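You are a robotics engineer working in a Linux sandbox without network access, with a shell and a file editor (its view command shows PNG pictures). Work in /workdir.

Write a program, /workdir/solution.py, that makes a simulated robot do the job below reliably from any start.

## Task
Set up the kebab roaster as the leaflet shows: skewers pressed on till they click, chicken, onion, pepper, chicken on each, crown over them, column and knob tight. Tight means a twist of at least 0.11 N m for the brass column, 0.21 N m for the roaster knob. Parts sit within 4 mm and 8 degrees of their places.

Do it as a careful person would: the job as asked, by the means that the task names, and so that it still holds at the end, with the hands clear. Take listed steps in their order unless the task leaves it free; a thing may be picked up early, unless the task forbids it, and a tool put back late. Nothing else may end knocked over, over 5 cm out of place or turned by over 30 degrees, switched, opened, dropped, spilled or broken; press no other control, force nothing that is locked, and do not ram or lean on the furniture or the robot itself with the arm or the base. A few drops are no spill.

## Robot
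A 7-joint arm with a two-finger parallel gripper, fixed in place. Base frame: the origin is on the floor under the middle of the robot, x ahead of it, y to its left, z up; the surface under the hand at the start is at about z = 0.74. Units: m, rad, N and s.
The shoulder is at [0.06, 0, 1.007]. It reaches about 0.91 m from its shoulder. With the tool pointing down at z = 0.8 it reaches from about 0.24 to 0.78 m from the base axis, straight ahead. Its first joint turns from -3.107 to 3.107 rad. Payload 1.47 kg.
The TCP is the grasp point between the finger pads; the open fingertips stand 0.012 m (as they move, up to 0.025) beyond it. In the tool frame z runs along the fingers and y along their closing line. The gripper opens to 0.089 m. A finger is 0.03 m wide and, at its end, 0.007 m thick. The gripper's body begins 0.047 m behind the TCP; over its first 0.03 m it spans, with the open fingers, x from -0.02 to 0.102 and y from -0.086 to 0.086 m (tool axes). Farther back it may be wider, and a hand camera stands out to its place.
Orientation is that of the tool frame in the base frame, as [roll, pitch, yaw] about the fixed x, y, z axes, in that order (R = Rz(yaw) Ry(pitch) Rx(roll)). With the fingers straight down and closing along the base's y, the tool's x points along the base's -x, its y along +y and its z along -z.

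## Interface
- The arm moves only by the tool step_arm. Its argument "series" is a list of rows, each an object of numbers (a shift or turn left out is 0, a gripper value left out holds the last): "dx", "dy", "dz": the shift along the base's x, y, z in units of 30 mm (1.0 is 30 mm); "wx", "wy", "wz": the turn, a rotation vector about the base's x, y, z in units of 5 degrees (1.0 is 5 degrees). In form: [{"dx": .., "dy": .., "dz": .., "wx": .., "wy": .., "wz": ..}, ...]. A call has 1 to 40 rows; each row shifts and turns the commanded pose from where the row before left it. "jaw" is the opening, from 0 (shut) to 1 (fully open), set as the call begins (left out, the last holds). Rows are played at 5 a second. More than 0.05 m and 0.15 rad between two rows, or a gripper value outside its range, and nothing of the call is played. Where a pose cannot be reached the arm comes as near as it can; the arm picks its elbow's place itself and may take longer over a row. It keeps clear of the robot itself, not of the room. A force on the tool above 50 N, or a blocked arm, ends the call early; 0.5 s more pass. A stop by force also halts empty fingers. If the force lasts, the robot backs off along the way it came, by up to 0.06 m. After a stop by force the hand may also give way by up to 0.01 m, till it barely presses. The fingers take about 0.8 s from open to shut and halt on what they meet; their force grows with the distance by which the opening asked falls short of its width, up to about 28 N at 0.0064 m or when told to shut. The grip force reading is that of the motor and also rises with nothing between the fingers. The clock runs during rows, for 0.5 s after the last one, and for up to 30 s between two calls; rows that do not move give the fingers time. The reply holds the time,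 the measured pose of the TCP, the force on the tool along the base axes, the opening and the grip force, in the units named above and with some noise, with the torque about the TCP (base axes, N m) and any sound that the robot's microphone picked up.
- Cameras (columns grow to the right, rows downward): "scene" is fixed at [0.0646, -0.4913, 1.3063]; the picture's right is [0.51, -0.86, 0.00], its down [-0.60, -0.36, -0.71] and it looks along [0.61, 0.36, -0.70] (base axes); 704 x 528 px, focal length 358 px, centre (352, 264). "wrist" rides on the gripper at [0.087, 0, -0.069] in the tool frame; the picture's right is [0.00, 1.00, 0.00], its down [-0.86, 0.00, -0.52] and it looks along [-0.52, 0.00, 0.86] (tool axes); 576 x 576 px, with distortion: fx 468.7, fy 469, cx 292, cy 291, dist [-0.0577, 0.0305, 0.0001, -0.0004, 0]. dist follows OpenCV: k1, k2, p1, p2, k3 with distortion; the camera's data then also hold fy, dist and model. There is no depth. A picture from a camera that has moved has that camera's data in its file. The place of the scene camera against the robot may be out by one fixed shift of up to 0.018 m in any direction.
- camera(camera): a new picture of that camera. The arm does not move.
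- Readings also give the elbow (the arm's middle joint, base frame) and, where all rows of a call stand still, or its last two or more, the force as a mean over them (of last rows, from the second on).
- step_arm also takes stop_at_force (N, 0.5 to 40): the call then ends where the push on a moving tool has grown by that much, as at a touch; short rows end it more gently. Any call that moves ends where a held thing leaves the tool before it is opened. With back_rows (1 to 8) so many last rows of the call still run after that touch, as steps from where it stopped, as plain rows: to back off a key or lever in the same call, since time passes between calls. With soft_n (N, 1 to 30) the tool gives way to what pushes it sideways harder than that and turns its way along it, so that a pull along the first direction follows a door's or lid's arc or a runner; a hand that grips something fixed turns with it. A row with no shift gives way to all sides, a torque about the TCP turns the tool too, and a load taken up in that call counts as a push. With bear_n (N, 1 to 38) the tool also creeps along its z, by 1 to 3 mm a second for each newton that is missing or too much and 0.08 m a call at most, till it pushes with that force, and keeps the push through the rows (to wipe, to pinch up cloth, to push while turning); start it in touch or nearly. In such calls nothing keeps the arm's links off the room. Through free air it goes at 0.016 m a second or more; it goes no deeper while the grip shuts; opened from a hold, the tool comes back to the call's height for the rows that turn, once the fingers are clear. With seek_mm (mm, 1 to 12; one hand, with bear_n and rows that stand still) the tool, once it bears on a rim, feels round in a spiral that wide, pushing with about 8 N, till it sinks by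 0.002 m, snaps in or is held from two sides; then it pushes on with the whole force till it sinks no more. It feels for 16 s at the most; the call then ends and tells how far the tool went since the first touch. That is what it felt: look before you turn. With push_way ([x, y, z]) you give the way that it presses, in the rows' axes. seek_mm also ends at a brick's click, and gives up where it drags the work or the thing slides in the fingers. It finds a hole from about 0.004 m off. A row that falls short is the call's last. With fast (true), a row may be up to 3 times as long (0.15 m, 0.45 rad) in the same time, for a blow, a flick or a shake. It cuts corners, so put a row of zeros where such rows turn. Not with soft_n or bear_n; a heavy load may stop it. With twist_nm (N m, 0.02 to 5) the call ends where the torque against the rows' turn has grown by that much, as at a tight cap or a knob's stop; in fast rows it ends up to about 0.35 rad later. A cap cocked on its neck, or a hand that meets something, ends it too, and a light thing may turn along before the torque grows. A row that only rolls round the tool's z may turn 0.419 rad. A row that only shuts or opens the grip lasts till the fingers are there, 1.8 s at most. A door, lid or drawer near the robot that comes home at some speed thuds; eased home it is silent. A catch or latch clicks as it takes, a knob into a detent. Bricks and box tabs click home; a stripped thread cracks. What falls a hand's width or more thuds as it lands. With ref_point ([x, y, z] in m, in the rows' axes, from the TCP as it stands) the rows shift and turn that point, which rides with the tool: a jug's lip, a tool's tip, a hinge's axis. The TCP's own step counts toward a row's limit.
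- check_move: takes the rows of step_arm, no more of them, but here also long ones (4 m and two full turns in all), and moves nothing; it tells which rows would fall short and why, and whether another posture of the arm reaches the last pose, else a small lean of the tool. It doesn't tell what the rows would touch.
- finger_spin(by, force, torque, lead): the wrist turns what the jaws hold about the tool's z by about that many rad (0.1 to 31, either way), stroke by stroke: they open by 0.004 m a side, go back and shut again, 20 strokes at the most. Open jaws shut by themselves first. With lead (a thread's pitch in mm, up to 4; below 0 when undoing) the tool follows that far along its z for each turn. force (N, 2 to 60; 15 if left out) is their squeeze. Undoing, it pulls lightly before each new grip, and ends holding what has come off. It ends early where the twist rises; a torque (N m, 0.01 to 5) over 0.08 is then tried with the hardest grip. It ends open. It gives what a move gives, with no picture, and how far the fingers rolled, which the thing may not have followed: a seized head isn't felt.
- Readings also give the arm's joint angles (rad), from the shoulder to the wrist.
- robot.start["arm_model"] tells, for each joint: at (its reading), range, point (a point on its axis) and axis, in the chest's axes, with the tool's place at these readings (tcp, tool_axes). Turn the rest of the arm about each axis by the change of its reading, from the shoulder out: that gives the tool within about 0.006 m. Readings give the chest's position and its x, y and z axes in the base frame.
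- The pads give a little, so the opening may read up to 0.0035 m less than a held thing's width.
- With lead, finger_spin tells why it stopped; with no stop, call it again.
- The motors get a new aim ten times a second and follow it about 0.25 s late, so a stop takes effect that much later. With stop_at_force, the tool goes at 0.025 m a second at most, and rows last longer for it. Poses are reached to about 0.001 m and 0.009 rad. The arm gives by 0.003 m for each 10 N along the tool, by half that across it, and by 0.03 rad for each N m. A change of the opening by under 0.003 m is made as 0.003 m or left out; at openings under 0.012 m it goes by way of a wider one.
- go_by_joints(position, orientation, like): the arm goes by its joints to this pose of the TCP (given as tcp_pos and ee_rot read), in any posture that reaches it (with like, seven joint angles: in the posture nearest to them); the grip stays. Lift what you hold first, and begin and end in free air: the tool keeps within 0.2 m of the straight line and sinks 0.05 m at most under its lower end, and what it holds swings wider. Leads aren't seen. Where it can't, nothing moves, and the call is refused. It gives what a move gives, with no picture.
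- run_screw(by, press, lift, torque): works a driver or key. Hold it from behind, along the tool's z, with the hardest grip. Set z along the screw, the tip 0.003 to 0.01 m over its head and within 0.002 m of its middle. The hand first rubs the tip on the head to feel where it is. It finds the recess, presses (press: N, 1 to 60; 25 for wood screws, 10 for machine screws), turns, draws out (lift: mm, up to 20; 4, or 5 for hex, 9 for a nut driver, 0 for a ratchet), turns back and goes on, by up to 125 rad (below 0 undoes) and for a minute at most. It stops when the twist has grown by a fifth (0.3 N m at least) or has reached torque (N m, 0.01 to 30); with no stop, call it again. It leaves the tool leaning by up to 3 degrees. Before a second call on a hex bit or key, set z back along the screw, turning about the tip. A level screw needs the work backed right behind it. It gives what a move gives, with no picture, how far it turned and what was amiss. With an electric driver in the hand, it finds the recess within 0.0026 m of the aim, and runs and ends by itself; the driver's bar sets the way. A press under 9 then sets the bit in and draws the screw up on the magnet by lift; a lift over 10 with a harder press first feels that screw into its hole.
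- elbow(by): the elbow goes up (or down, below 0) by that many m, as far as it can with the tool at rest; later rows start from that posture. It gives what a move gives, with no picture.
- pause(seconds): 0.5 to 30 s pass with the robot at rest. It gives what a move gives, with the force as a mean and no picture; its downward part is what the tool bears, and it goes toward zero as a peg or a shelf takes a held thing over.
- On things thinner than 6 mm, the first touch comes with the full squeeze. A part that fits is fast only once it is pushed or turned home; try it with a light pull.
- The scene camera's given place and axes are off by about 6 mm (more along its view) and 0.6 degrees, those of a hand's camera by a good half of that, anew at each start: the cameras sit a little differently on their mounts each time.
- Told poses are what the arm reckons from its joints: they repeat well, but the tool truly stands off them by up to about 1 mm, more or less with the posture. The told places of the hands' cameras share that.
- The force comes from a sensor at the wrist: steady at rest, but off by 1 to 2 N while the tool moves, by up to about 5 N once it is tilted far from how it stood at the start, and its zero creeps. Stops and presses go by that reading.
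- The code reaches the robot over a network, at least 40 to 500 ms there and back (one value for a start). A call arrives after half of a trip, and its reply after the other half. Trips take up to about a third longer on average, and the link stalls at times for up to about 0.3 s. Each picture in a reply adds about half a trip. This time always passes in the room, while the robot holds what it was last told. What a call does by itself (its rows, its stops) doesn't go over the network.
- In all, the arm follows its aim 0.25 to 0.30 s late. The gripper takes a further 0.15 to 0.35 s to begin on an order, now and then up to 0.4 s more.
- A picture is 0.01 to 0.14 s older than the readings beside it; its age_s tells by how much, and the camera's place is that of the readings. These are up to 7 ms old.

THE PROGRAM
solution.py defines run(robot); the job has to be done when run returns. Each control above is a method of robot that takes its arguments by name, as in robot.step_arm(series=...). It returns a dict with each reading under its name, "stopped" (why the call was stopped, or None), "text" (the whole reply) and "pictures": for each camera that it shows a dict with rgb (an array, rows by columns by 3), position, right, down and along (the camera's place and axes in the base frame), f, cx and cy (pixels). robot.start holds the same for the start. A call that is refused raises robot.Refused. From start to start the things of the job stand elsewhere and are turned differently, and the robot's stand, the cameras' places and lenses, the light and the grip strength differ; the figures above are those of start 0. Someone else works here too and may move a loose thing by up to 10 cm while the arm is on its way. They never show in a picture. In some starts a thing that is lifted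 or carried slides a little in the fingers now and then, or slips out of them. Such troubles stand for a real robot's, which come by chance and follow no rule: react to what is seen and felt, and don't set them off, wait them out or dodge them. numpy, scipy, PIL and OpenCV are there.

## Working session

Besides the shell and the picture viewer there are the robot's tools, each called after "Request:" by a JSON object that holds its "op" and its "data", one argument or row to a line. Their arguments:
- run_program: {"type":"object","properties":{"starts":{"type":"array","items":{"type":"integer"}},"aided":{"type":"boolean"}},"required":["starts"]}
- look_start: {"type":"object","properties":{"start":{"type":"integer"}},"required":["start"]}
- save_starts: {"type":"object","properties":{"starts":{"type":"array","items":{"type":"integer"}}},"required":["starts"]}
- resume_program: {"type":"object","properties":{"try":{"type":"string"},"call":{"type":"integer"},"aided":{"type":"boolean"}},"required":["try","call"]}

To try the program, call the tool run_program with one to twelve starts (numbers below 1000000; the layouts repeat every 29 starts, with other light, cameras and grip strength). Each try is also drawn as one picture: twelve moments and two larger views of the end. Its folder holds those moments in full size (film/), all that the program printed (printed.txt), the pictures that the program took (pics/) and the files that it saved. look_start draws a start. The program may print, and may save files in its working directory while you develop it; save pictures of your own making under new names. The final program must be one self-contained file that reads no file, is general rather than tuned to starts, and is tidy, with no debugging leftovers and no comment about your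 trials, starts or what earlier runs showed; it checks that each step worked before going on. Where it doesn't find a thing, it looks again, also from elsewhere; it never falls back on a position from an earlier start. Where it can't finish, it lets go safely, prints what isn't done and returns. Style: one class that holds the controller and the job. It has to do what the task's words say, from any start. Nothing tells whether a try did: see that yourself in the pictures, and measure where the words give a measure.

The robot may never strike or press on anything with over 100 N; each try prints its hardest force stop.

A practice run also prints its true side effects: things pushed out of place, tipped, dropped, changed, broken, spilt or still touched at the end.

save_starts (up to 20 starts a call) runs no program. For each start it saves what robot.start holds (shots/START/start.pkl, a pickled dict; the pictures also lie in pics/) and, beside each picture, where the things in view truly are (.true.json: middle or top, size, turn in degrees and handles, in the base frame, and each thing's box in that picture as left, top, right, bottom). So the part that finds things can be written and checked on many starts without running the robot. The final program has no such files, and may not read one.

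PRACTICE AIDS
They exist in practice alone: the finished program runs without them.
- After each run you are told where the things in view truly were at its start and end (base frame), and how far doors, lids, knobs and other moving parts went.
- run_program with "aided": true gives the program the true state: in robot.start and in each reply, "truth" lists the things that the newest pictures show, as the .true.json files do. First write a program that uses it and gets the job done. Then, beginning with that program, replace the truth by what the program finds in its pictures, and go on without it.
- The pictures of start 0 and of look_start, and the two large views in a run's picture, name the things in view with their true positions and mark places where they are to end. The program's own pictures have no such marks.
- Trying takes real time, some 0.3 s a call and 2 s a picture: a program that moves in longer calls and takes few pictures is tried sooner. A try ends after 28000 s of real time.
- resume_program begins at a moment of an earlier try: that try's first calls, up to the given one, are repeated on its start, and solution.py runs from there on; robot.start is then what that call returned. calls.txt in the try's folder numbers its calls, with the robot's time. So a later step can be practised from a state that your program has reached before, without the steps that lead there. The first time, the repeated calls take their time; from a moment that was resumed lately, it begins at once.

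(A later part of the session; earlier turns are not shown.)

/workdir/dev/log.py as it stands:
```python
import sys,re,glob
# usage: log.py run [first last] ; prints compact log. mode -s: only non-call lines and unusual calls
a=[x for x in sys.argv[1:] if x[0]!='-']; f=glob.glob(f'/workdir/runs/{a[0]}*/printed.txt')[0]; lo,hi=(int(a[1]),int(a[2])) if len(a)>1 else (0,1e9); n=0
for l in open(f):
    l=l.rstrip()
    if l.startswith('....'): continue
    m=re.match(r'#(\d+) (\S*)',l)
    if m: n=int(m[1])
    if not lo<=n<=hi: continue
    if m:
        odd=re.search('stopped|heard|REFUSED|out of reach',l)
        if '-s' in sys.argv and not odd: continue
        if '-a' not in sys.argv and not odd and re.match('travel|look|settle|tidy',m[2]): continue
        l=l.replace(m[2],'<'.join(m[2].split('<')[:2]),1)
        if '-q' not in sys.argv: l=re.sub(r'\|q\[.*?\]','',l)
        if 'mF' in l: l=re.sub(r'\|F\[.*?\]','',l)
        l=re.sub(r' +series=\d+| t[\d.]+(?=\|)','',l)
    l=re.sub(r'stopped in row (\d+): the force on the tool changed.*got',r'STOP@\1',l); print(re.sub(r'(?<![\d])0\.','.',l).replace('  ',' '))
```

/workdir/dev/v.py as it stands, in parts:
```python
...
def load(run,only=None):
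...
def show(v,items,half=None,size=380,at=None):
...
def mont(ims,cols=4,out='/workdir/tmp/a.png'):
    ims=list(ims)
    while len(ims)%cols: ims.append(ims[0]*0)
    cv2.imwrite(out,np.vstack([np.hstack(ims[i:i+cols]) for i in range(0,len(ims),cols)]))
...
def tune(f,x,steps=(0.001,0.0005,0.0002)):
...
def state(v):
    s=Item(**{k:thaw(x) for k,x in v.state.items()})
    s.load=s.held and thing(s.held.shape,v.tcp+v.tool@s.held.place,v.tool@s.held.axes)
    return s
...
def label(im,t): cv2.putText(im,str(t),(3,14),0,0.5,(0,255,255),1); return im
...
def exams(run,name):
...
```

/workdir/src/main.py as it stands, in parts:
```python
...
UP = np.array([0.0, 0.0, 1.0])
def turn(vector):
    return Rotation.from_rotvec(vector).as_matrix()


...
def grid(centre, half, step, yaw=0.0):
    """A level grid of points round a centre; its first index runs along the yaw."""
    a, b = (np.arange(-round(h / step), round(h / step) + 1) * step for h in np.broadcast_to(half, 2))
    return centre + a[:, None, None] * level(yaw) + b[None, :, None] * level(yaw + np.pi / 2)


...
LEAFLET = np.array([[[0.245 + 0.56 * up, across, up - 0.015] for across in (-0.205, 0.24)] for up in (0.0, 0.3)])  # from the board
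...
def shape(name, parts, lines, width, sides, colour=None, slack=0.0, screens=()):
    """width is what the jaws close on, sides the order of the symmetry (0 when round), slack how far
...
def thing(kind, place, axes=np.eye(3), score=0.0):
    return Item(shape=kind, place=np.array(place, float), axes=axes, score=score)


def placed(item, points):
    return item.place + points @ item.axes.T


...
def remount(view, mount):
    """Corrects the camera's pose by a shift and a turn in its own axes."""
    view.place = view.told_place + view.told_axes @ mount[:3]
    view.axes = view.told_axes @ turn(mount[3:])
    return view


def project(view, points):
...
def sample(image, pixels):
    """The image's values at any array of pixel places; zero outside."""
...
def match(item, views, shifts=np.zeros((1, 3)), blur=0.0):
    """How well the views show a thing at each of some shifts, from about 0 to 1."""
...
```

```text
truly, at the start (base frame, m): roaster pan middle [0.421, 0.249, 0.766], turned -125.0 degrees; chicken chunk middle [0.235, 0.346, 0.765], turned -171.0 degrees; onion round middle [0.32, 0.411, 0.76], turned 4.0 degrees; green pepper chunk middle [0.357, 0.534, 0.759], turned -45.0 degrees; chicken chunk middle [0.544, 0.424, 0.765], turned 35.0 degrees; chicken chunk middle [0.249, 0.448, 0.765], turned -31.0 degrees; onion round middle [0.068, 0.548, 0.756], turned -165.0 degrees; green pepper chunk middle [0.302, 0.589, 0.759], turned -45.0 degrees; chicken chunk middle [0.295, 0.697, 0.759], turned -80.0 degrees; chicken chunk middle [0.061, 0.426, 0.765], turned 5.0 degrees; onion round middle [0.141, 0.308, 0.757], turned -76.0 degrees; green pepper chunk middle [0.247, 0.644, 0.759], turned -45.0 degrees; chicken chunk middle [0.195, 0.591, 0.765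], turned -48.0 degrees; three-armed crown middle [0.556, 0.001, 0.759], turned 146.0 degrees; upright skewer middle [0.477, 0.074, 0.821], turned -45.0 degrees; upright skewer middle [0.53, 0.127, 0.821], turned -45.0 degrees
truly, at the end (base frame, m): roaster pan middle [0.421, 0.25, 0.766], turned -126.0 degrees; chicken chunk middle [0.426, 0.314, 0.788], turned 170.0 degrees; onion round middle [0.474, 0.212, 0.806], turned -155.0 degrees; green pepper chunk middle [0.428, 0.314, 0.818], turned -95.0 degrees; chicken chunk middle [0.362, 0.223, 0.834], turned -112.0 degrees; chicken chunk middle [0.473, 0.212, 0.788], turned 132.0 degrees; onion round middle [0.427, 0.315, 0.806], turned 139.0 degrees; green pepper chunk middle [0.473, 0.211, 0.818], turned 133.0 degrees; chicken chunk middle [0.473, 0.212, 0.834], turned -55.0 degrees; chicken chunk middle [0.427, 0.314, 0.834], turned -8.0 degrees; onion round middle [0.362, 0.223, 0.806], turned -89.0 degrees; green pepper chunk middle [0.361, 0.223, 0.818], turned 70.0 degrees; chicken chunk middle [0.362, 0.223, 0.788], turned 70.0 degrees; three-armed crown middle [0.434, 0.24, 0.881], turned -125.0 degrees; upright skewer middle [0.473, 0.212, 0.827], turned -42.0 degrees; upright skewer middle [0.361, 0.223, 0.827], turned 154.0 degrees
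                                                                                                   ..........                                                                                                                                                                                                                                                                                                  ..........                                                                                                                                                                                                                                                                                                  ..........                                                                                                                                                                                                                                                                                                  ..........                                                                                                                                                                                                                                                                                                  ..........                                                                                                                                                                                                                                                                                                  ..........                                                                                                                                                                                                                                                                                                  ..........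                                                                                                                                                                                                                                                                                                  ..........

start 160: the program ran to its end; ended at 1202 s after 451 calls; force stops 0; side effects: none; picture: runs/015_start160/film.png
truly, at the start (base frame, m): roaster pan middle [0.428, 0.332, 0.766], turned 134.0 degrees; chicken chunk middle [0.038, 0.405, 0.759], turned -54.0 degrees; onion round middle [0.16, 0.588, 0.76], turned -135.0 degrees; green pepper chunk middle [0.357, 0.534, 0.759], turned -45.0 degrees; chicken chunk middle [0.168, 0.366, 0.765], turned 25.0 degrees; chicken chunk middle [0.272, 0.219, 0.765], turned 85.0 degrees; onion round middle [0.441, 0.546, 0.755], turned 42.0 degrees; green pepper chunk middle [0.302, 0.589, 0.759], turned -45.0 degrees; chicken chunk middle [0.195, 0.276, 0.765], turned 154.0 degrees; chicken chunk middle [-0.015, 0.471, 0.759], turned 134.0 degrees; onion round middle [0.1, 0.558, 0.76], turned -166.0 degrees; green pepper chunk middle [0.247, 0.644, 0.759], turned -45.0 degrees; chicken chunk middle [0.278, 0.708, 0.759], turned 35.0 degrees; three-armed crown middle [0.603, -0.036, 0.759], turned 47.0 degrees; upright skewer middle [0.477, 0.074, 0.821], turned -45.0 degrees; upright skewer middle [0.53, 0.127, 0.821], turned -45.0 degrees
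truly, at the end (base frame, m): roaster pan middle [0.428, 0.331, 0.766], turned 134.0 degrees; chicken chunk middle [0.412, 0.394, 0.834], turned -173.0 degrees; onion round middle [0.382, 0.286, 0.806], turned 125.0 degrees; green pepper chunk middle [0.49, 0.314, 0.818], turned 160.0 degrees; chicken chunk middle [0.411, 0.394, 0.788], turned 10.0 degrees; chicken chunk middle [0.381, 0.286, 0.788], turned 0.0 degrees; onion round middle [0.411, 0.394, 0.806], turned -5.0 degrees; green pepper chunk middle [0.381, 0.287, 0.818], turned -90.0 degrees; chicken chunk middle [0.489, 0.313, 0.788], turned 159.0 degrees; chicken chunk middle [0.49, 0.313, 0.834], turned -22.0 degrees; onion round middle [0.489, 0.314, 0.806], turned 22.0 degrees; green pepper chunk middle [0.412, 0.395, 0.818], turned 10.0 degrees; chicken chunk middle [0.381, 0.286, 0.834], turned 92.0 degrees; three-armed crown middle [0.416, 0.319, 0.881], turned 135.0 degrees; upright skewer middle [0.381, 0.286, 0.827], turned -84.0 degrees; upright skewer middle [0.49, 0.313, 0.827], turned -139.0 degrees
                                                                                                   ..........                                                                                                                                                                                                                                                                                                  ..........                                                                                                                                                                                                                                                                                                  ..........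                                                                                                                                                                                                                                                                                                  ..........                                                                                                                                                                                                                                                                                                  ..........                                                                                                                                                                                                                                                                                                  ..........                                                                                                                                                                                                                                                                                                  ..........                                                                                                                                                                                                                                                                                                  ..........
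```

```bash
cd /workdir
cat > dev/sb.sh <<'E'
cd /workdir; for d in runs/$1*; do r=$(basename $d); echo "== $r"; python3 dev/log.py $r | awk '/^#/{n=$1} /Setback|SLID|ANEW|heard: [^s]|^real|Not done|REFUSED|out of reach|Traceback|Error/{print n,$0}' | cut -c1-${2:-170}; done
E
sh dev/sb.sh 015
```

```text
== 015_start146
#215 #215 travel<line_up|[.533,.2085,.9637]|F[.2,.3,-.4]|T[-.03,.02,.0]|gap.0377|gf.1|heard: thud|stopped in row 13: the held thing left the tool; the commanded pose is n
#215 Setback with the onion: it is not between the fingers.
#295   held [ .8 -.3 26.2] [ .2 -.2] .65 | [ 3.2 -.6 28.7] [ .2 -.2] .63 SLID
#436 real 2257 cpu 116
== 015_start147
#177 Setback with the onion: it has been moved.
#435 real 2262 cpu 121
== 015_start148
#146 Setback with the chicken: it has been moved.
#172   held [ .  .2 26.6] [.2 .1] .61 | [ 1.9 .2 28.8] [.2 .1] .55 SLID
#302   held [ .7 .2 26. ] [.4 .1] .65 | [ 3.2 .1 28.5] [.4 .1] .58 SLID
#348   held [ 1.2 .2 25.7] [ .1 -.4] .60 | [ 3.9 .3 28.8] [ .1 -.4] .55 SLID
#502 real 2581 cpu 132
== 015_start152
#200 Setback with the onion: it has been moved.
#443 real 2223 cpu 127
== 015_start153
#362   held [-.1 .2 25.9] [ .1 -.2] .55 | [ .2 .2 26.2] [ .1 -.1] .22 SLID
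#455 real 2127 cpu 111
== 015_start154
#58 #58 travel<line_up|[.4604,.3548,1.0101]|F[.3,-.2,-.4]|T[.03,.05,.0]|gap.0|gf22.0|heard: thud|stopped in row 8: the held thing left the tool; the commanded pose is now
#58 Setback with the skewer: it is not between the fingers.
#123 Setback with the skewer: it is not where it was seen.
#123 Setback with the skewer: it is not where it was seen.
#123 Setback with the skewer: it is not where it was seen.
#123 Setback with the skewer: it is not where it was seen.
#123 Setback with the skewer: it is not where it was seen.
#123 Setback with the skewer: it is not where it was seen.
#123 Setback with the skewer: it is not where it was seen.
#123 Not done: skewer, chicken, chicken, chicken, onion, onion, onion, pepper, pepper, pepper, chicken, chicken, chicken, crown, knob.
#123 real 1351 cpu 377
== 015_start155
#185 Setback with the onion: it has been moved.
#447 real 2282 cpu 128
== 015_start156
#249 Setback with the onion: it is not between the fingers.
#454 Setback with the crown: it is not between the fingers.
#506 real 2423 cpu 144
== 015_start157
#475 real 2431 cpu 105
== 015_start158
#38 Setback with the column: it is not between the fingers.
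#57 Setback with the column: the fingers met something.
#58 Setback with the column: there is no room for the hand.
#58 Setback with the column: there is no room for the hand.
#91 Setback with the column: the fingers met something.
#92 Setback with the column: there is no room for the hand.
#92 Setback with the column: there is no room for the hand.
#92 Not done: column, skewer, skewer, skewer, chicken, chicken, chicken, onion, onion, onion, pepper, pepper, pepper, chicken, chicken, chicken, crown, knob.
#92 real 1205 cpu 508
== 015_start159
#440 real 2275 cpu 106
== 015_start160
#143 Setback with the chicken: it has been moved.
#447 real 2353 cpu 125
```

View /workdir/runs/015_start146/film.png

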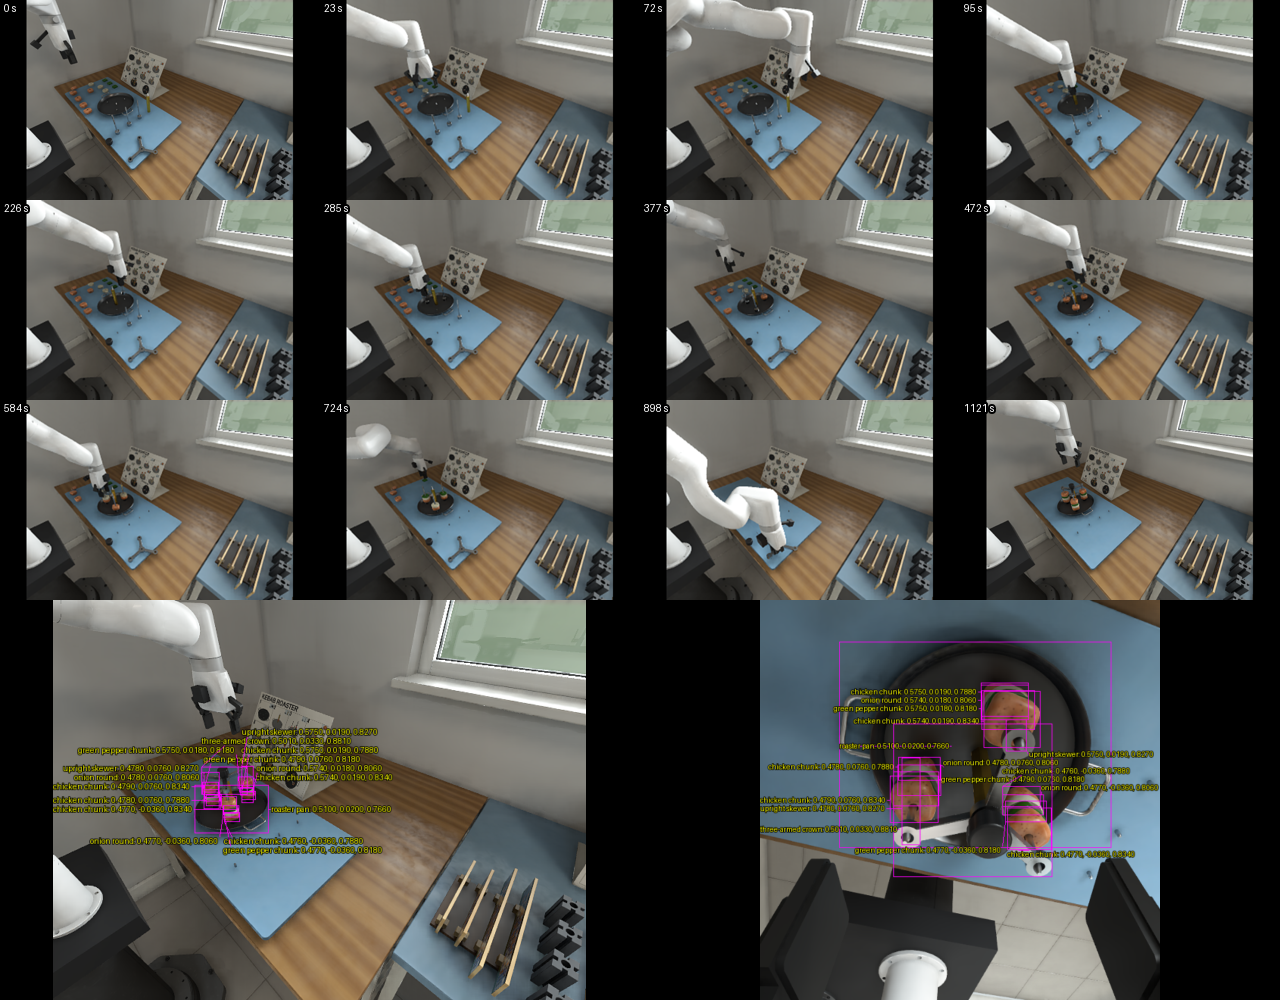

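```bash
cd /workdir && for s in 146 157; do python3 dev/log.py 015_start$s | grep -E "finger_spin|CONFIRM (knob|column|crown)" | cut -c1-420; done; for s in 146 147 148 152 153 155 156 157 159 160; do echo $s $(python3 dev/log.py 015_start$s | grep -c "heard: snap") $(python3 dev/log.py 015_start$s | grep -E "CONFIRM (knob|column|crown)" | cut -c10-); done; python3 dev/log.py 015_start158 20 60 -q| grep -v stock | cut -c1-260
```

```text
#40 screw_tight<make_fast finger_spin by=31 lead=1 torque=.17|[.5083,.0197,.8675]|mF[-.38,-.08,-.02]|T[.01,-.07,.0]|gap.0284|gf.0|fingers rolled: 17.628|strokes: 7
#41 screw_tight<make_fast finger_spin by=31 lead=1 torque=.17|[.508,.0197,.8666]|mF[-.16,.48,-.19]|T[-.05,-.04,.0]|gap.0284|gf.0|fingers rolled: 7.191|strokes: 5|stopped: the twist at the wrist rose to the torque asked for
  CONFIRM column [ . -. -.1] .55
  CONFIRM crown [ .2 -.4 .8] .52
#432 screw_tight<make_fast finger_spin by=31 lead=1 torque=.29|[.5086,.0195,.9202]|mF[-.55,-.15,-.08]|T[.02,-.09,-.01]|gap.0472|gf.0|fingers rolled: 17.453|strokes: 7
#433 screw_tight<make_fast finger_spin by=31 lead=1 torque=.29|[.5092,.02,.9177]|mF[-.3,-.55,-.27]|T[.08,-.03,-.01]|gap.0472|gf.0|fingers rolled: 15.708|strokes: 6
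#434 screw_tight<make_fast finger_spin by=31 lead=1 torque=.29|[.5088,.0206,.9172]|mF[.18,-.79,-.53]|T[.13,-.05,-.01]|gap.0472|gf.1|fingers rolled: 4.485|strokes: 4|stopped: the twist at the wrist rose to the torque asked for
  CONFIRM knob [-.  .2 1.1] .46
#44 screw_tight<make_fast finger_spin by=31 lead=1 torque=.17|[.443,.3622,.8684]|mF[.3,-.34,-.17]|T[.02,.03,.0]|gap.0283|gf.1|fingers rolled: 18.5|strokes: 7
#45 screw_tight<make_fast finger_spin by=31 lead=1 torque=.17|[.4436,.3619,.8677]|mF[.42,-.27,.0]|T[.04,.06,.01]|gap.0283|gf.0|fingers rolled: 6.336|strokes: 5|stopped: the twist at the wrist rose to the torque asked for
  CONFIRM column [-.1 .1 -.5] .58
  CONFIRM crown [-.6 .6 -.7] .54
#471 screw_tight<make_fast finger_spin by=31 lead=1 torque=.29|[.4442,.3631,.9205]|mF[-.04,-.59,-.12]|T[.08,.02,.0]|gap.0471|gf.0|fingers rolled: 17.628|strokes: 7
#472 screw_tight<make_fast finger_spin by=31 lead=1 torque=.29|[.4439,.3629,.9183]|mF[.35,-.59,-.01]|T[.11,.07,.01]|gap.0471|gf.0|fingers rolled: 15.533|strokes: 6
#473 screw_tight<make_fast finger_spin by=31 lead=1 torque=.29|[.4442,.3627,.9179]|mF[.03,-.38,.02]|T[.07,.04,.0]|gap.0471|gf.1|fingers rolled: 4.485|strokes: 4|stopped: the twist at the wrist rose to the torque asked for
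  CONFIRM knob [ .2 -.1 -1. ] .53
146 3 column [ . -. -.1] .55 crown [ .2 -.4 .8] .52 knob [-. .2 1.1] .46
147 3 column [-.3 .2 -.2] .54 crown [ .8 -.1 -.2] .51 knob [-.2 .1 . ] .56
148 3 column [ .3 -.1 -.6] .57 crown [ .6 . -.2] .59 knob [ .1 -. . ] .53
152 3 column [ . . -.1] .55 crown [ .4 -.2 .7] .51 knob [.2 .1 6.3] .5 knob [.1 .1 .1] .5
153 3 column [. . .4] .59 crown [ .2 .3 -.8] .57 knob [ .1 -. .8] .5
155 3 column [-.1 .1 -.6] .55 crown [ .3 -.1 -1.5] .4 knob [-.5 .3 .2] .53
156 3 column [ . . -.5] .52 crown [-.4 .3 -.4] .51 knob [ .4 -.1 -.2] .53
157 3 column [-.1 .1 -.5] .58 crown [-.6 .6 -.7] .54 knob [ .2 -.1 -1. ] .53
159 3 column [ .1 -.1 -.2] .56 crown [ .7 -.5 -.4] .5 knob [-.1 .1 .1] .48
160 3 column [-. .1 -.4] .59 crown [-.3 .3 .4] .53 knob [. . 5.8] .54 knob [ .1 -.1 -.2] .53
  mount [ .001  .0009 -.0058 -.0063 .0036 -.003 ] pan [.5129 .3478 .754 ] yaw -45 tilt .0 s .48
  pan [.0574 .0566] [.0014] .55
  examine moved 0 column [.729 .2749 .754 ] yaw -16 tilt .0 s .61 | column [.7288 .2746 .7539] yaw -17 tilt .3 s .61
  choose .36 [ .728 .275 .862 2.865 -.1  .034]
  again [-.2523 -.0541] .54
#29 rise<lower stop_at_force=8|[.7282,.2756,.8623]|F[.4,-.2,.1]|T[.03,.06,.0]|gap.0344|gf.0|q[.574,1.04,-.382,.822,.284,1.239,.585]
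#35 set_gap<close_on jaw=.0|[.7282,.2749,.8617]|mF[.14,.0,.05]|T[-.02,.02,.0]|gap.018|gf27.8|q[.565,1.061,-.379,.782,.281,1.269,.579]
#36 rise<lift stop_at_force=7|[.728,.2756,.8912]|F[.4,-.4,-2.8]|T[.05,.06,.0]|gap.018|gf27.3|q[.548,1.059,-.375,.695,.272,1.351,.59]
  held [ -9.4 -.3 107.3] [5.3 .3] .00 | [ -9.2 -.2 107.4] [5.3 .1] .30
  choose .0 [ .512 .348 .87  3.316 -.093 .032]
#38 travel<line_up|[.6943,.2614,1.0167]|F[.3,-.3,.1]|T[.03,.05,.0]|gap.0|gf20.7|q[.555,.866,-.382,.674,.232,1.557,.59]|stopped in row 4: the held thing left the tool; the commanded pose is now the measured one
Setback with the column: it is not between the fingers.
  pan [-.0125 -.1863] [-.0033] .6
  CONFIRM column [ . -.  6.7] .03
  pan [-.258  .4279] [.0015] .52
  CONFIRM column [-. . 7.] .04
  pan [ .072 -.0821] [-.0007] .55
  CONFIRM column [ . -.  7.1] .03
  pan [-.1633 .0922] [.002] .61
  examine moved 1 column [.6528 .2389 .754 ] yaw 33 tilt .0 s .11 | column [.7221 .2599 .7617] yaw 34 tilt 89.9 s .66
  choose 8.6 [ .651 .241 .785 -.075 .4  .034]
  again [.2848 .3339] .31
#57 rise<lower stop_at_force=8|[.6509,.2405,.7918]|F[-.6,-.5,1.1]|T[-.01,.04,-.02]|gap.0341|gf.6|q[.627,.62,-.234,1.868,-.202,.325,-2.428]|STOP@6
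Setback with the column: the fingers met something.
#58 rise<free_hand|[.6506,.2402,.8213]|F[.3,-.3,.1]|T[.05,.07,.01]|gap.0335|gf.1|q[.62,.555,-.223,1.871,-.208,.384,-2.438]
```

```bash
cd /workdir && python3 dev/log.py 015_start158 57 200 -s| grep -v "stock [pcok][^o]" | cut -c1-260; python3 dev/log.py 015_start154 56 200 -s| grep -v "stock [pcok]" | cut -c1-260; cd dev; cat > t.py <<'E'
from v import *
ims=[]
for run,name in (('015_start158','column'),('015_start154','skewer')):
    for calls,p,k in exams(run,name)[-6:][:2]:
        for v in load(run,calls): ims.append(label(show(v,[],size=400),v.n))
mont(ims,4)
E
python3 t.py
```

```text
#57 rise<lower stop_at_force=8|[.6509,.2405,.7918]|F[-.6,-.5,1.1]|T[-.01,.04,-.02]|gap.0341|gf.6|STOP@6
Setback with the column: the fingers met something.
  pan [ .1619 -.0903] [.0001] .6
  stock column 1 [.68 .39 .28]
  stock skewer 3 [.58 .52 .49 .19 .18]
  examine moved 4 column [.6637 .247 .754 ] yaw 32 tilt .0 s .12 | column [.7219 .2606 .7625] yaw 31 tilt 89.9 s .72
  choose inf None
Setback with the column: there is no room for the hand.
  pan [-.0682 -.2155] [.0014] .58
  stock column 1 [.74 .43 .31]
  stock skewer 3 [.57 .5 .44 .22 .21]
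  examine moved 2 column [.6475 .2357 .754 ] yaw 13 tilt .0 s .10 | column [.7221 .2596 .7621] yaw 48 tilt 89.9 s .76
  choose inf None
Setback with the column: there is no room for the hand.
  pan [.0993 .1427] [-.001] .61
  stock column 1 [.7 .39 .29]
  stock skewer 3 [.53 .52 .45 .45 .33]
  examine moved 1 column [.6548 .2387 .754 ] yaw 11 tilt .0 s .10 | column [.722 .2598 .762 ] yaw -26 tilt 89.9 s .67
  choose 8.63 [ .651 .241 .785 -.075 .4  .034]
  again [-.1997 .4247] .31
#91 rise<lower stop_at_force=8|[.6512,.2398,.7917]|F[-.8,-1.0,1.0]|T[.02,.05,-.03]|gap.0341|gf.5|STOP@6
Setback with the column: the fingers met something.
  pan [.0731 .1366] [-.0006] .59
  stock column 1 [.67 .59 .28]
  stock skewer 3 [.6 .54 .49 .18 .17]
  examine moved 3 column [.6629 .2481 .754 ] yaw 23 tilt .0 s .11 | column [.7217 .2606 .7625] yaw 32 tilt 90.0 s .73
  choose inf None
Setback with the column: there is no room for the hand.
  pan [-.287 -.0466] [-.0002] .6
  stock column 1 [.73 .62 .29]
  stock skewer 3 [.55 .51 .44 .21 .21]
  examine moved 1 column [.6485 .2367 .754 ] yaw 6 tilt .0 s .10 | column [.7219 .2589 .7586] yaw 41 tilt 87.9 s .73
  choose inf None
Setback with the column: there is no room for the hand.
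Not done: column, skewer, skewer, skewer, chicken, chicken, chicken, onion, onion, onion, pepper, pepper, pepper, chicken, chicken, chicken, crown, knob.
real 1205 cpu 508
  held [-.1 -.1 89.7] [. .1] .00 | [-.5 -.6 89.5] [-.  .5] .47
  choose .07 [.406 .496 .852 3.84 .  .021]
#58 travel<line_up|[.4604,.3548,1.0101]|F[.3,-.2,-.4]|T[.03,.05,.0]|gap.0|gf22.0|heard: thud|stopped in row 8: the held thing left the tool; the commanded pose is now the measured one
Setback with the skewer: it is not between the fingers.
  pan [-.3101 -.0274] [-.0008] .55
  CONFIRM skewer [-. -.  .9] .05
  pan [.0358 .4361] [.0004] .52
  CONFIRM skewer [-.1 -.1 .8] .03
  pan [ .2275 -.1423] [-.0012] .52
  CONFIRM skewer [-. -.1 -.7] .02
  pan [-.2358 .0388] [.0016] .58
  stock skewer 3 [.57 .48 .34 .33 .33]
  examine moved 0 skewer [.42 .219 .754] yaw 4 tilt .0 s .62 | skewer [.4201 .2189 .7545] yaw 2 tilt .1 s .64
  choose .0 [.42 .219 .844 3.206 .  .023]
  again [-.0673 -.1804] .51
  held [-.2 . 89.7] [ .2 -. ] .00 | [-.2 -.6 89.7] [.2 .6] .48
  choose .04 [ .405 .496 .852 3.84 -.003 .021]
  held [-.2 -.6 89.7] [.2 .6] .48 | [-. -.5 89.8] [.1 .3] .48
  pan [ .5675 -.0891] [-.0008] .52
#90 press_home<make_fast|[.4046,.4956,.8489]|mF[.27,1.09,19.08]|T[.05,.12,-.02]|gap.0067|gf27.8|heard: snap
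  pan [-.5242 -.2337] [-.0006] .54
  CONFIRM skewer [ .2 -.2 -.2] .58
STEP skewer [-.0563 -.0325 .0056] real 570
  examine moved 0 skewer [.5246 .3266 .754 ] yaw 5 tilt .0 s .63 | skewer [.5243 .3267 .7547] yaw 6 tilt .3 s .66
  choose .0 [.525 .327 .844 4.629 .  .023]
  again [ .2244 -.0197] .59
  held [ .1 .1 89.8] [-.1 -.1] .00 | [ .1 -.3 89.8] [-.1 .3] .44
  choose .07 [.296 .467 .852 5.934 .001 .021]
  held [ .1 -.3 89.8] [-.1 .3] .44 | [ .1 -.4 89.8] [-.1 .2] .52
  pan [.3101 .0992] [.0026] .49
#120 press_home<make_fast|[.297,.4665,.8487]|mF[.82,-1.78,17.56]|T[-.09,.33,-.01]|gap.0067|gf27.4|heard: snap
  pan [-.1214 -.086 ] [-.0011] .48
  CONFIRM skewer [.1 .1 .1] .6
STEP skewer [ .0563 -.0325 .0056] real 628
  examine moved 1 skewer [.4132 .3389 .754 ] yaw 0 tilt .0 s .08 | skewer [.4631 .3042 .7671] yaw -10 tilt 93.9 s .24
Setback with the skewer: it is not where it was seen.
  pan [-.462  .2144] [-.0014] .6
  stock skewer 1 [.35 .34 .24]
  examine moved 2 skewer [.3186 .8091 .739 ] yaw -0 tilt .0 s .12 | skewer [.272 .8449 .7419] yaw 1 tilt 88.7 s .23
Setback with the skewer: it is not where it was seen.
  pan [.237 .1621] [.0013] .61
  stock skewer 1 [.34 .34 .33]
  examine moved 9 skewer [.335 .7898 .739 ] yaw -10 tilt .0 s .13 | skewer [.3838 .7552 .7549] yaw 10 tilt 94.8 s .18
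Setback with the skewer: it is not where it was seen.
  pan [-.2669 .0251] [-.0003] .6
  stock skewer 1 [.28 .32 .3 ]
  examine moved 22 skewer [-.143  .5575 .739 ] yaw 1 tilt .0 s .06 | skewer [-.1878 .6049 .7464] yaw -7 tilt 92.2 s .14
Setback with the skewer: it is not where it was seen.
  pan [ .2211 -.1475] [.0004] .62
  stock skewer 1 [.38 .27 .35]
  examine moved 39 skewer [.3987 .8684 .739 ] yaw 2 tilt .0 s .03 | skewer [.3391 .8997 .7579] yaw 9 tilt 89.8 s .25
Setback with the skewer: it is not where it was seen.
  pan [-.0629 .2897] [-.0003] .6
  stock skewer 1 [.24 .28 .34]
  examine moved 54 skewer [.3767 .3883 .754 ] yaw -0 tilt .0 s .02 | skewer [.3508 .3366 .7697] yaw -5 tilt 89.5 s .19
Setback with the skewer: it is not where it was seen.
  pan [ .0695 -.2903] [-.0006] .61
  stock skewer 1 [.3 .13 .31]
  examine moved 6 skewer [.4472 .3603 .754 ] yaw -2 tilt .0 s .02 | skewer [.3981 .3114 .7657] yaw 4 tilt 95.2 s .22
Setback with the skewer: it is not where it was seen.
Not done: skewer, chicken, chicken, chicken, onion, onion, onion, pepper, pepper, pepper, chicken, chicken, chicken, crown, knob.
real 1351 cpu 377
```

View /workdir/tmp/a.png

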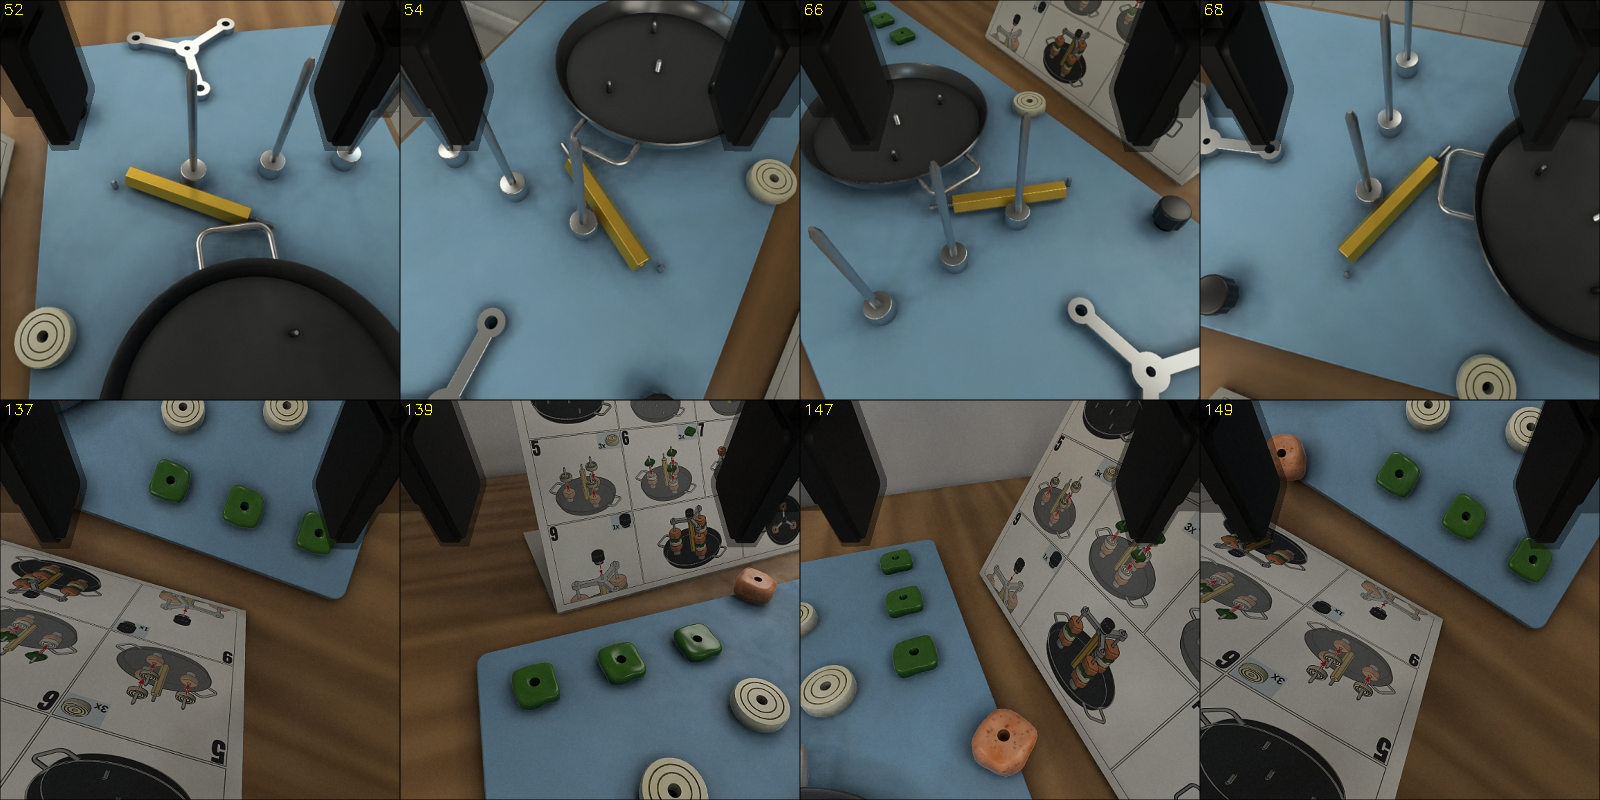

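```bash
cd /workdir/dev
cat > t.py <<'E'
from v import *
ims=[]
run='015_start154'
for v in load(run,range(124,136)): ims.append(label(show(v,[],size=500),v.n))
v=load('015_start158',[56])[0]; ims.append(label(show(v,[],size=500),v.n))
mont(ims,3)
E
python3 t.py
```

```text
(no output)
```

View /workdir/tmp/a.png

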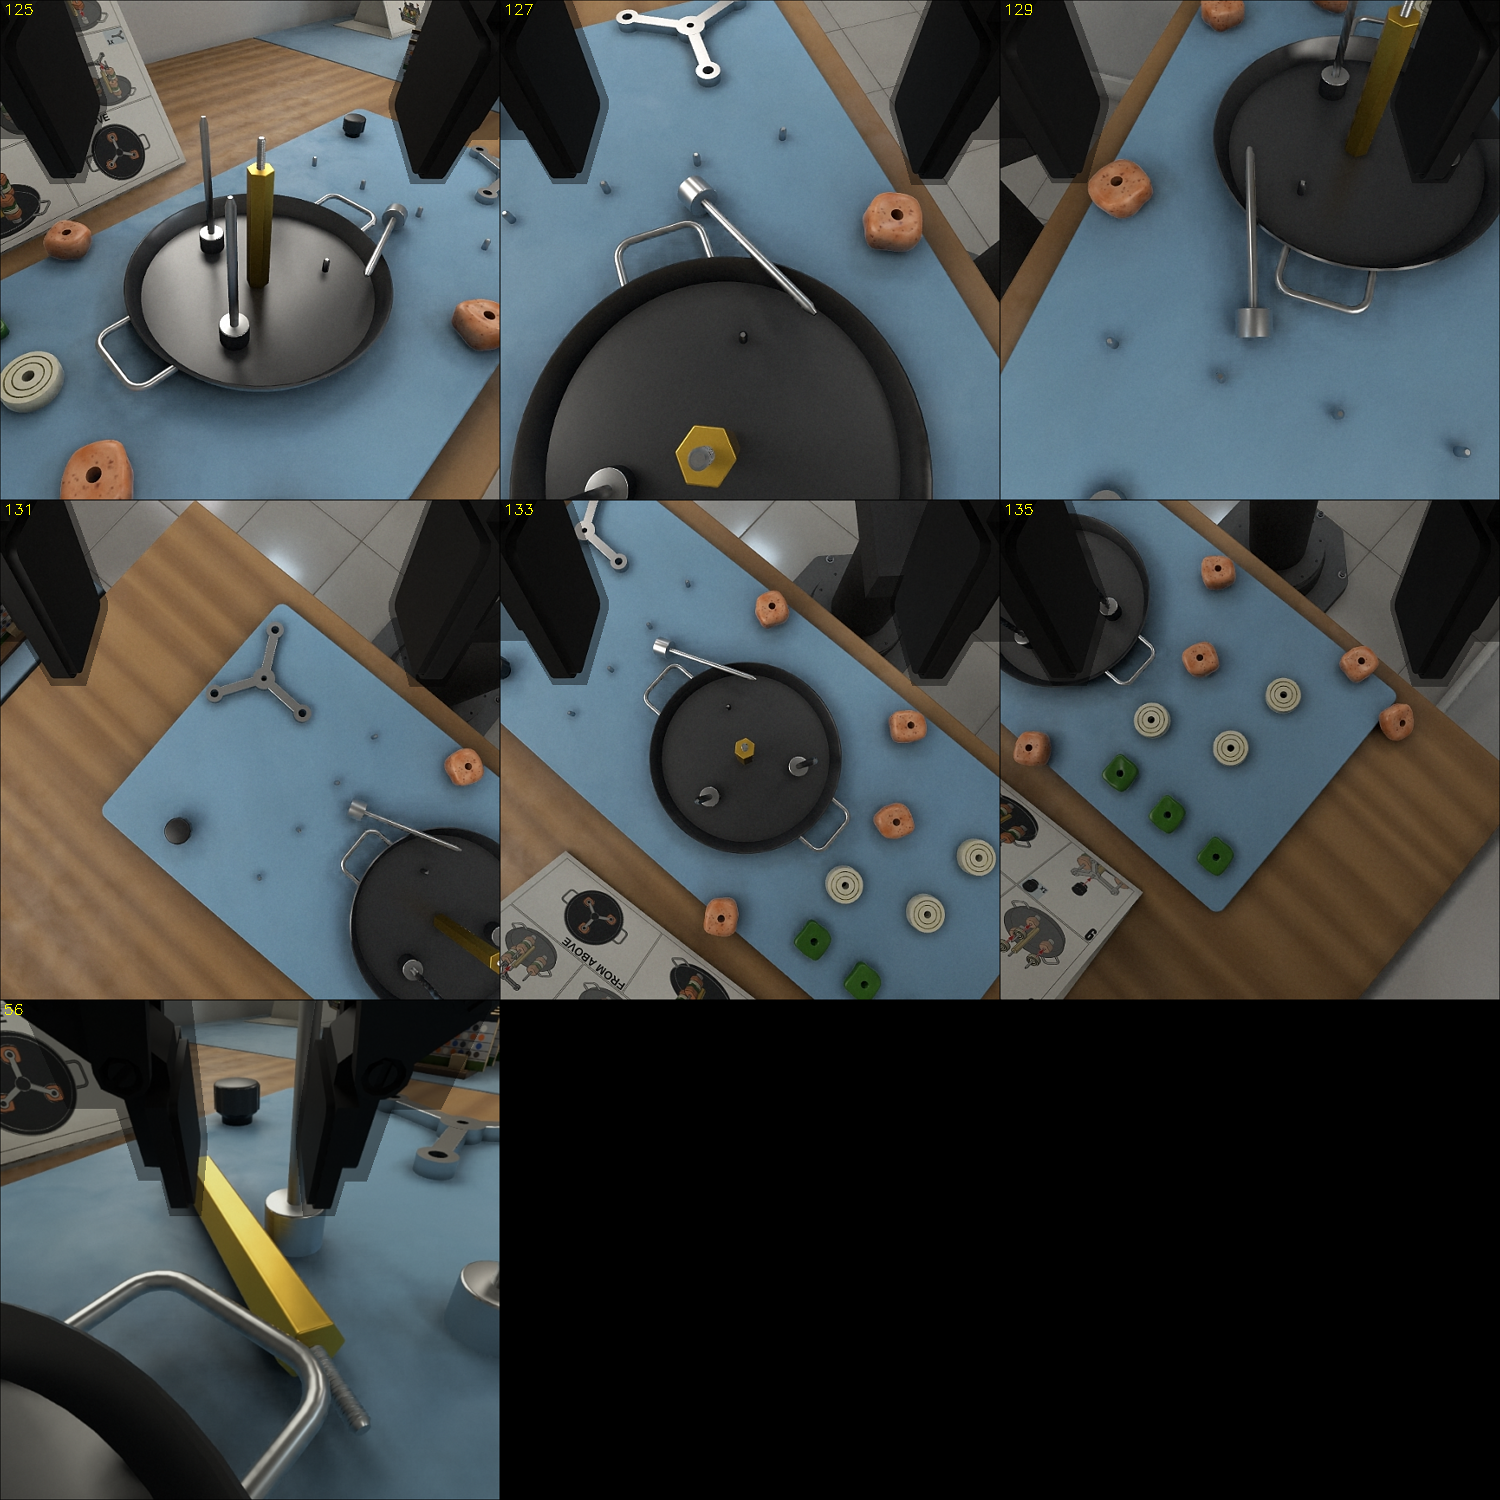

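```bash
cd /workdir/dev
cat > t.py <<'E'
from v import *
ims=[]
L=shape('l',[],[LEAFLET.reshape(4,3)[[0,1,3,2,0]]],0,1)
for s in (146,147,148,152,153,154,155,156,157,158,159,160):
    run=f'015_start{s}'; V=load(run,range(0,30)); st=state(V[-1]); v=remount(V[1],V[-1].mount)
    pts=grid(np.array([.3,0,-.015]),(.17,.45),.002); pts[...,2]+=np.maximum(pts[...,0]-.245,0)/.56
    W=[remount(v,V[-1].mount) for v in V[:8]]
    acc=np.zeros(pts.shape); 
    for v in W:
        q=project(v,placed(st.board,pts)); m=(sample(v.valid,q)>.99)&((placed(st.board,pts)-v.place)@v.axes[:,2]>.05)&(acc.sum(-1)==0); acc[m]=sample(v.rgb,q)[m]
    im=acc[::-1,::-1,::-1].astype(np.uint8).copy()
    for y in (-.205,.24): im[:,int((.45-y)/.002)]=(0,0,255)
    im[int((.47-.245)/.002)]=(0,0,255)
    ims.append(label(im,s))
mont(ims,3)
E
python3 t.py
```

```text
(no output)
```

View /workdir/tmp/a.png

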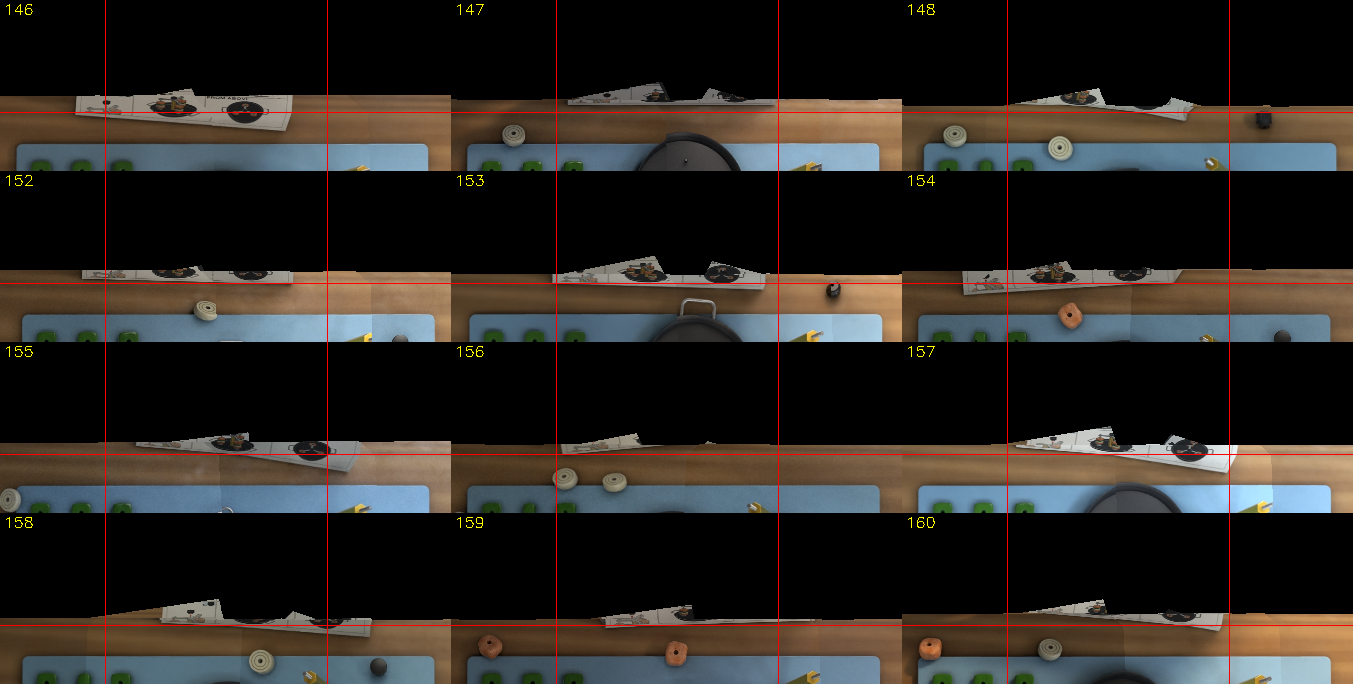

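```bash
cd /workdir/dev; cat > t.py <<'E'
from v import *
run='015_start154'; V=load(run,[125,133,135,137,139,147,149]); st=state(V[0])
def mk(x):
    w,l,a=x[3:]; top=np.array([l*np.sin(a*10),0,l*np.cos(a*10)]); s=np.array([0,w/2,0])
    K=shape('l',[],[np.array([s,-s,top-s,top+s,s])],0,1)
    return thing(K,placed(st.board,np.array([x[0],x[1],-.015])),turn(UP*x[2]*10)@st.board.axes)
x=np.array([.235,.11,.007,.42,.3,.051])
for b in (.008,.004,.002,0): x,s=tune(lambda y:match(mk(y),V,blur=b)[0],x,(.004,.001,.0003)); print(x,s)
mont([show(v,[mk(x)],size=380) for v in V],4)
E
python3 t.py
```

```text
[0.239 0.116 0.007 0.416 0.312 0.051] 1.0279059580334584
[0.238  0.1187 0.007  0.418  0.319  0.051 ] 0.7699244817104982
[0.237  0.1178 0.0073 0.4189 0.3286 0.051 ] 0.5997116487332989
[0.2351 0.1175 0.0073 0.4195 0.3173 0.0519] 0.4923515792551088
```

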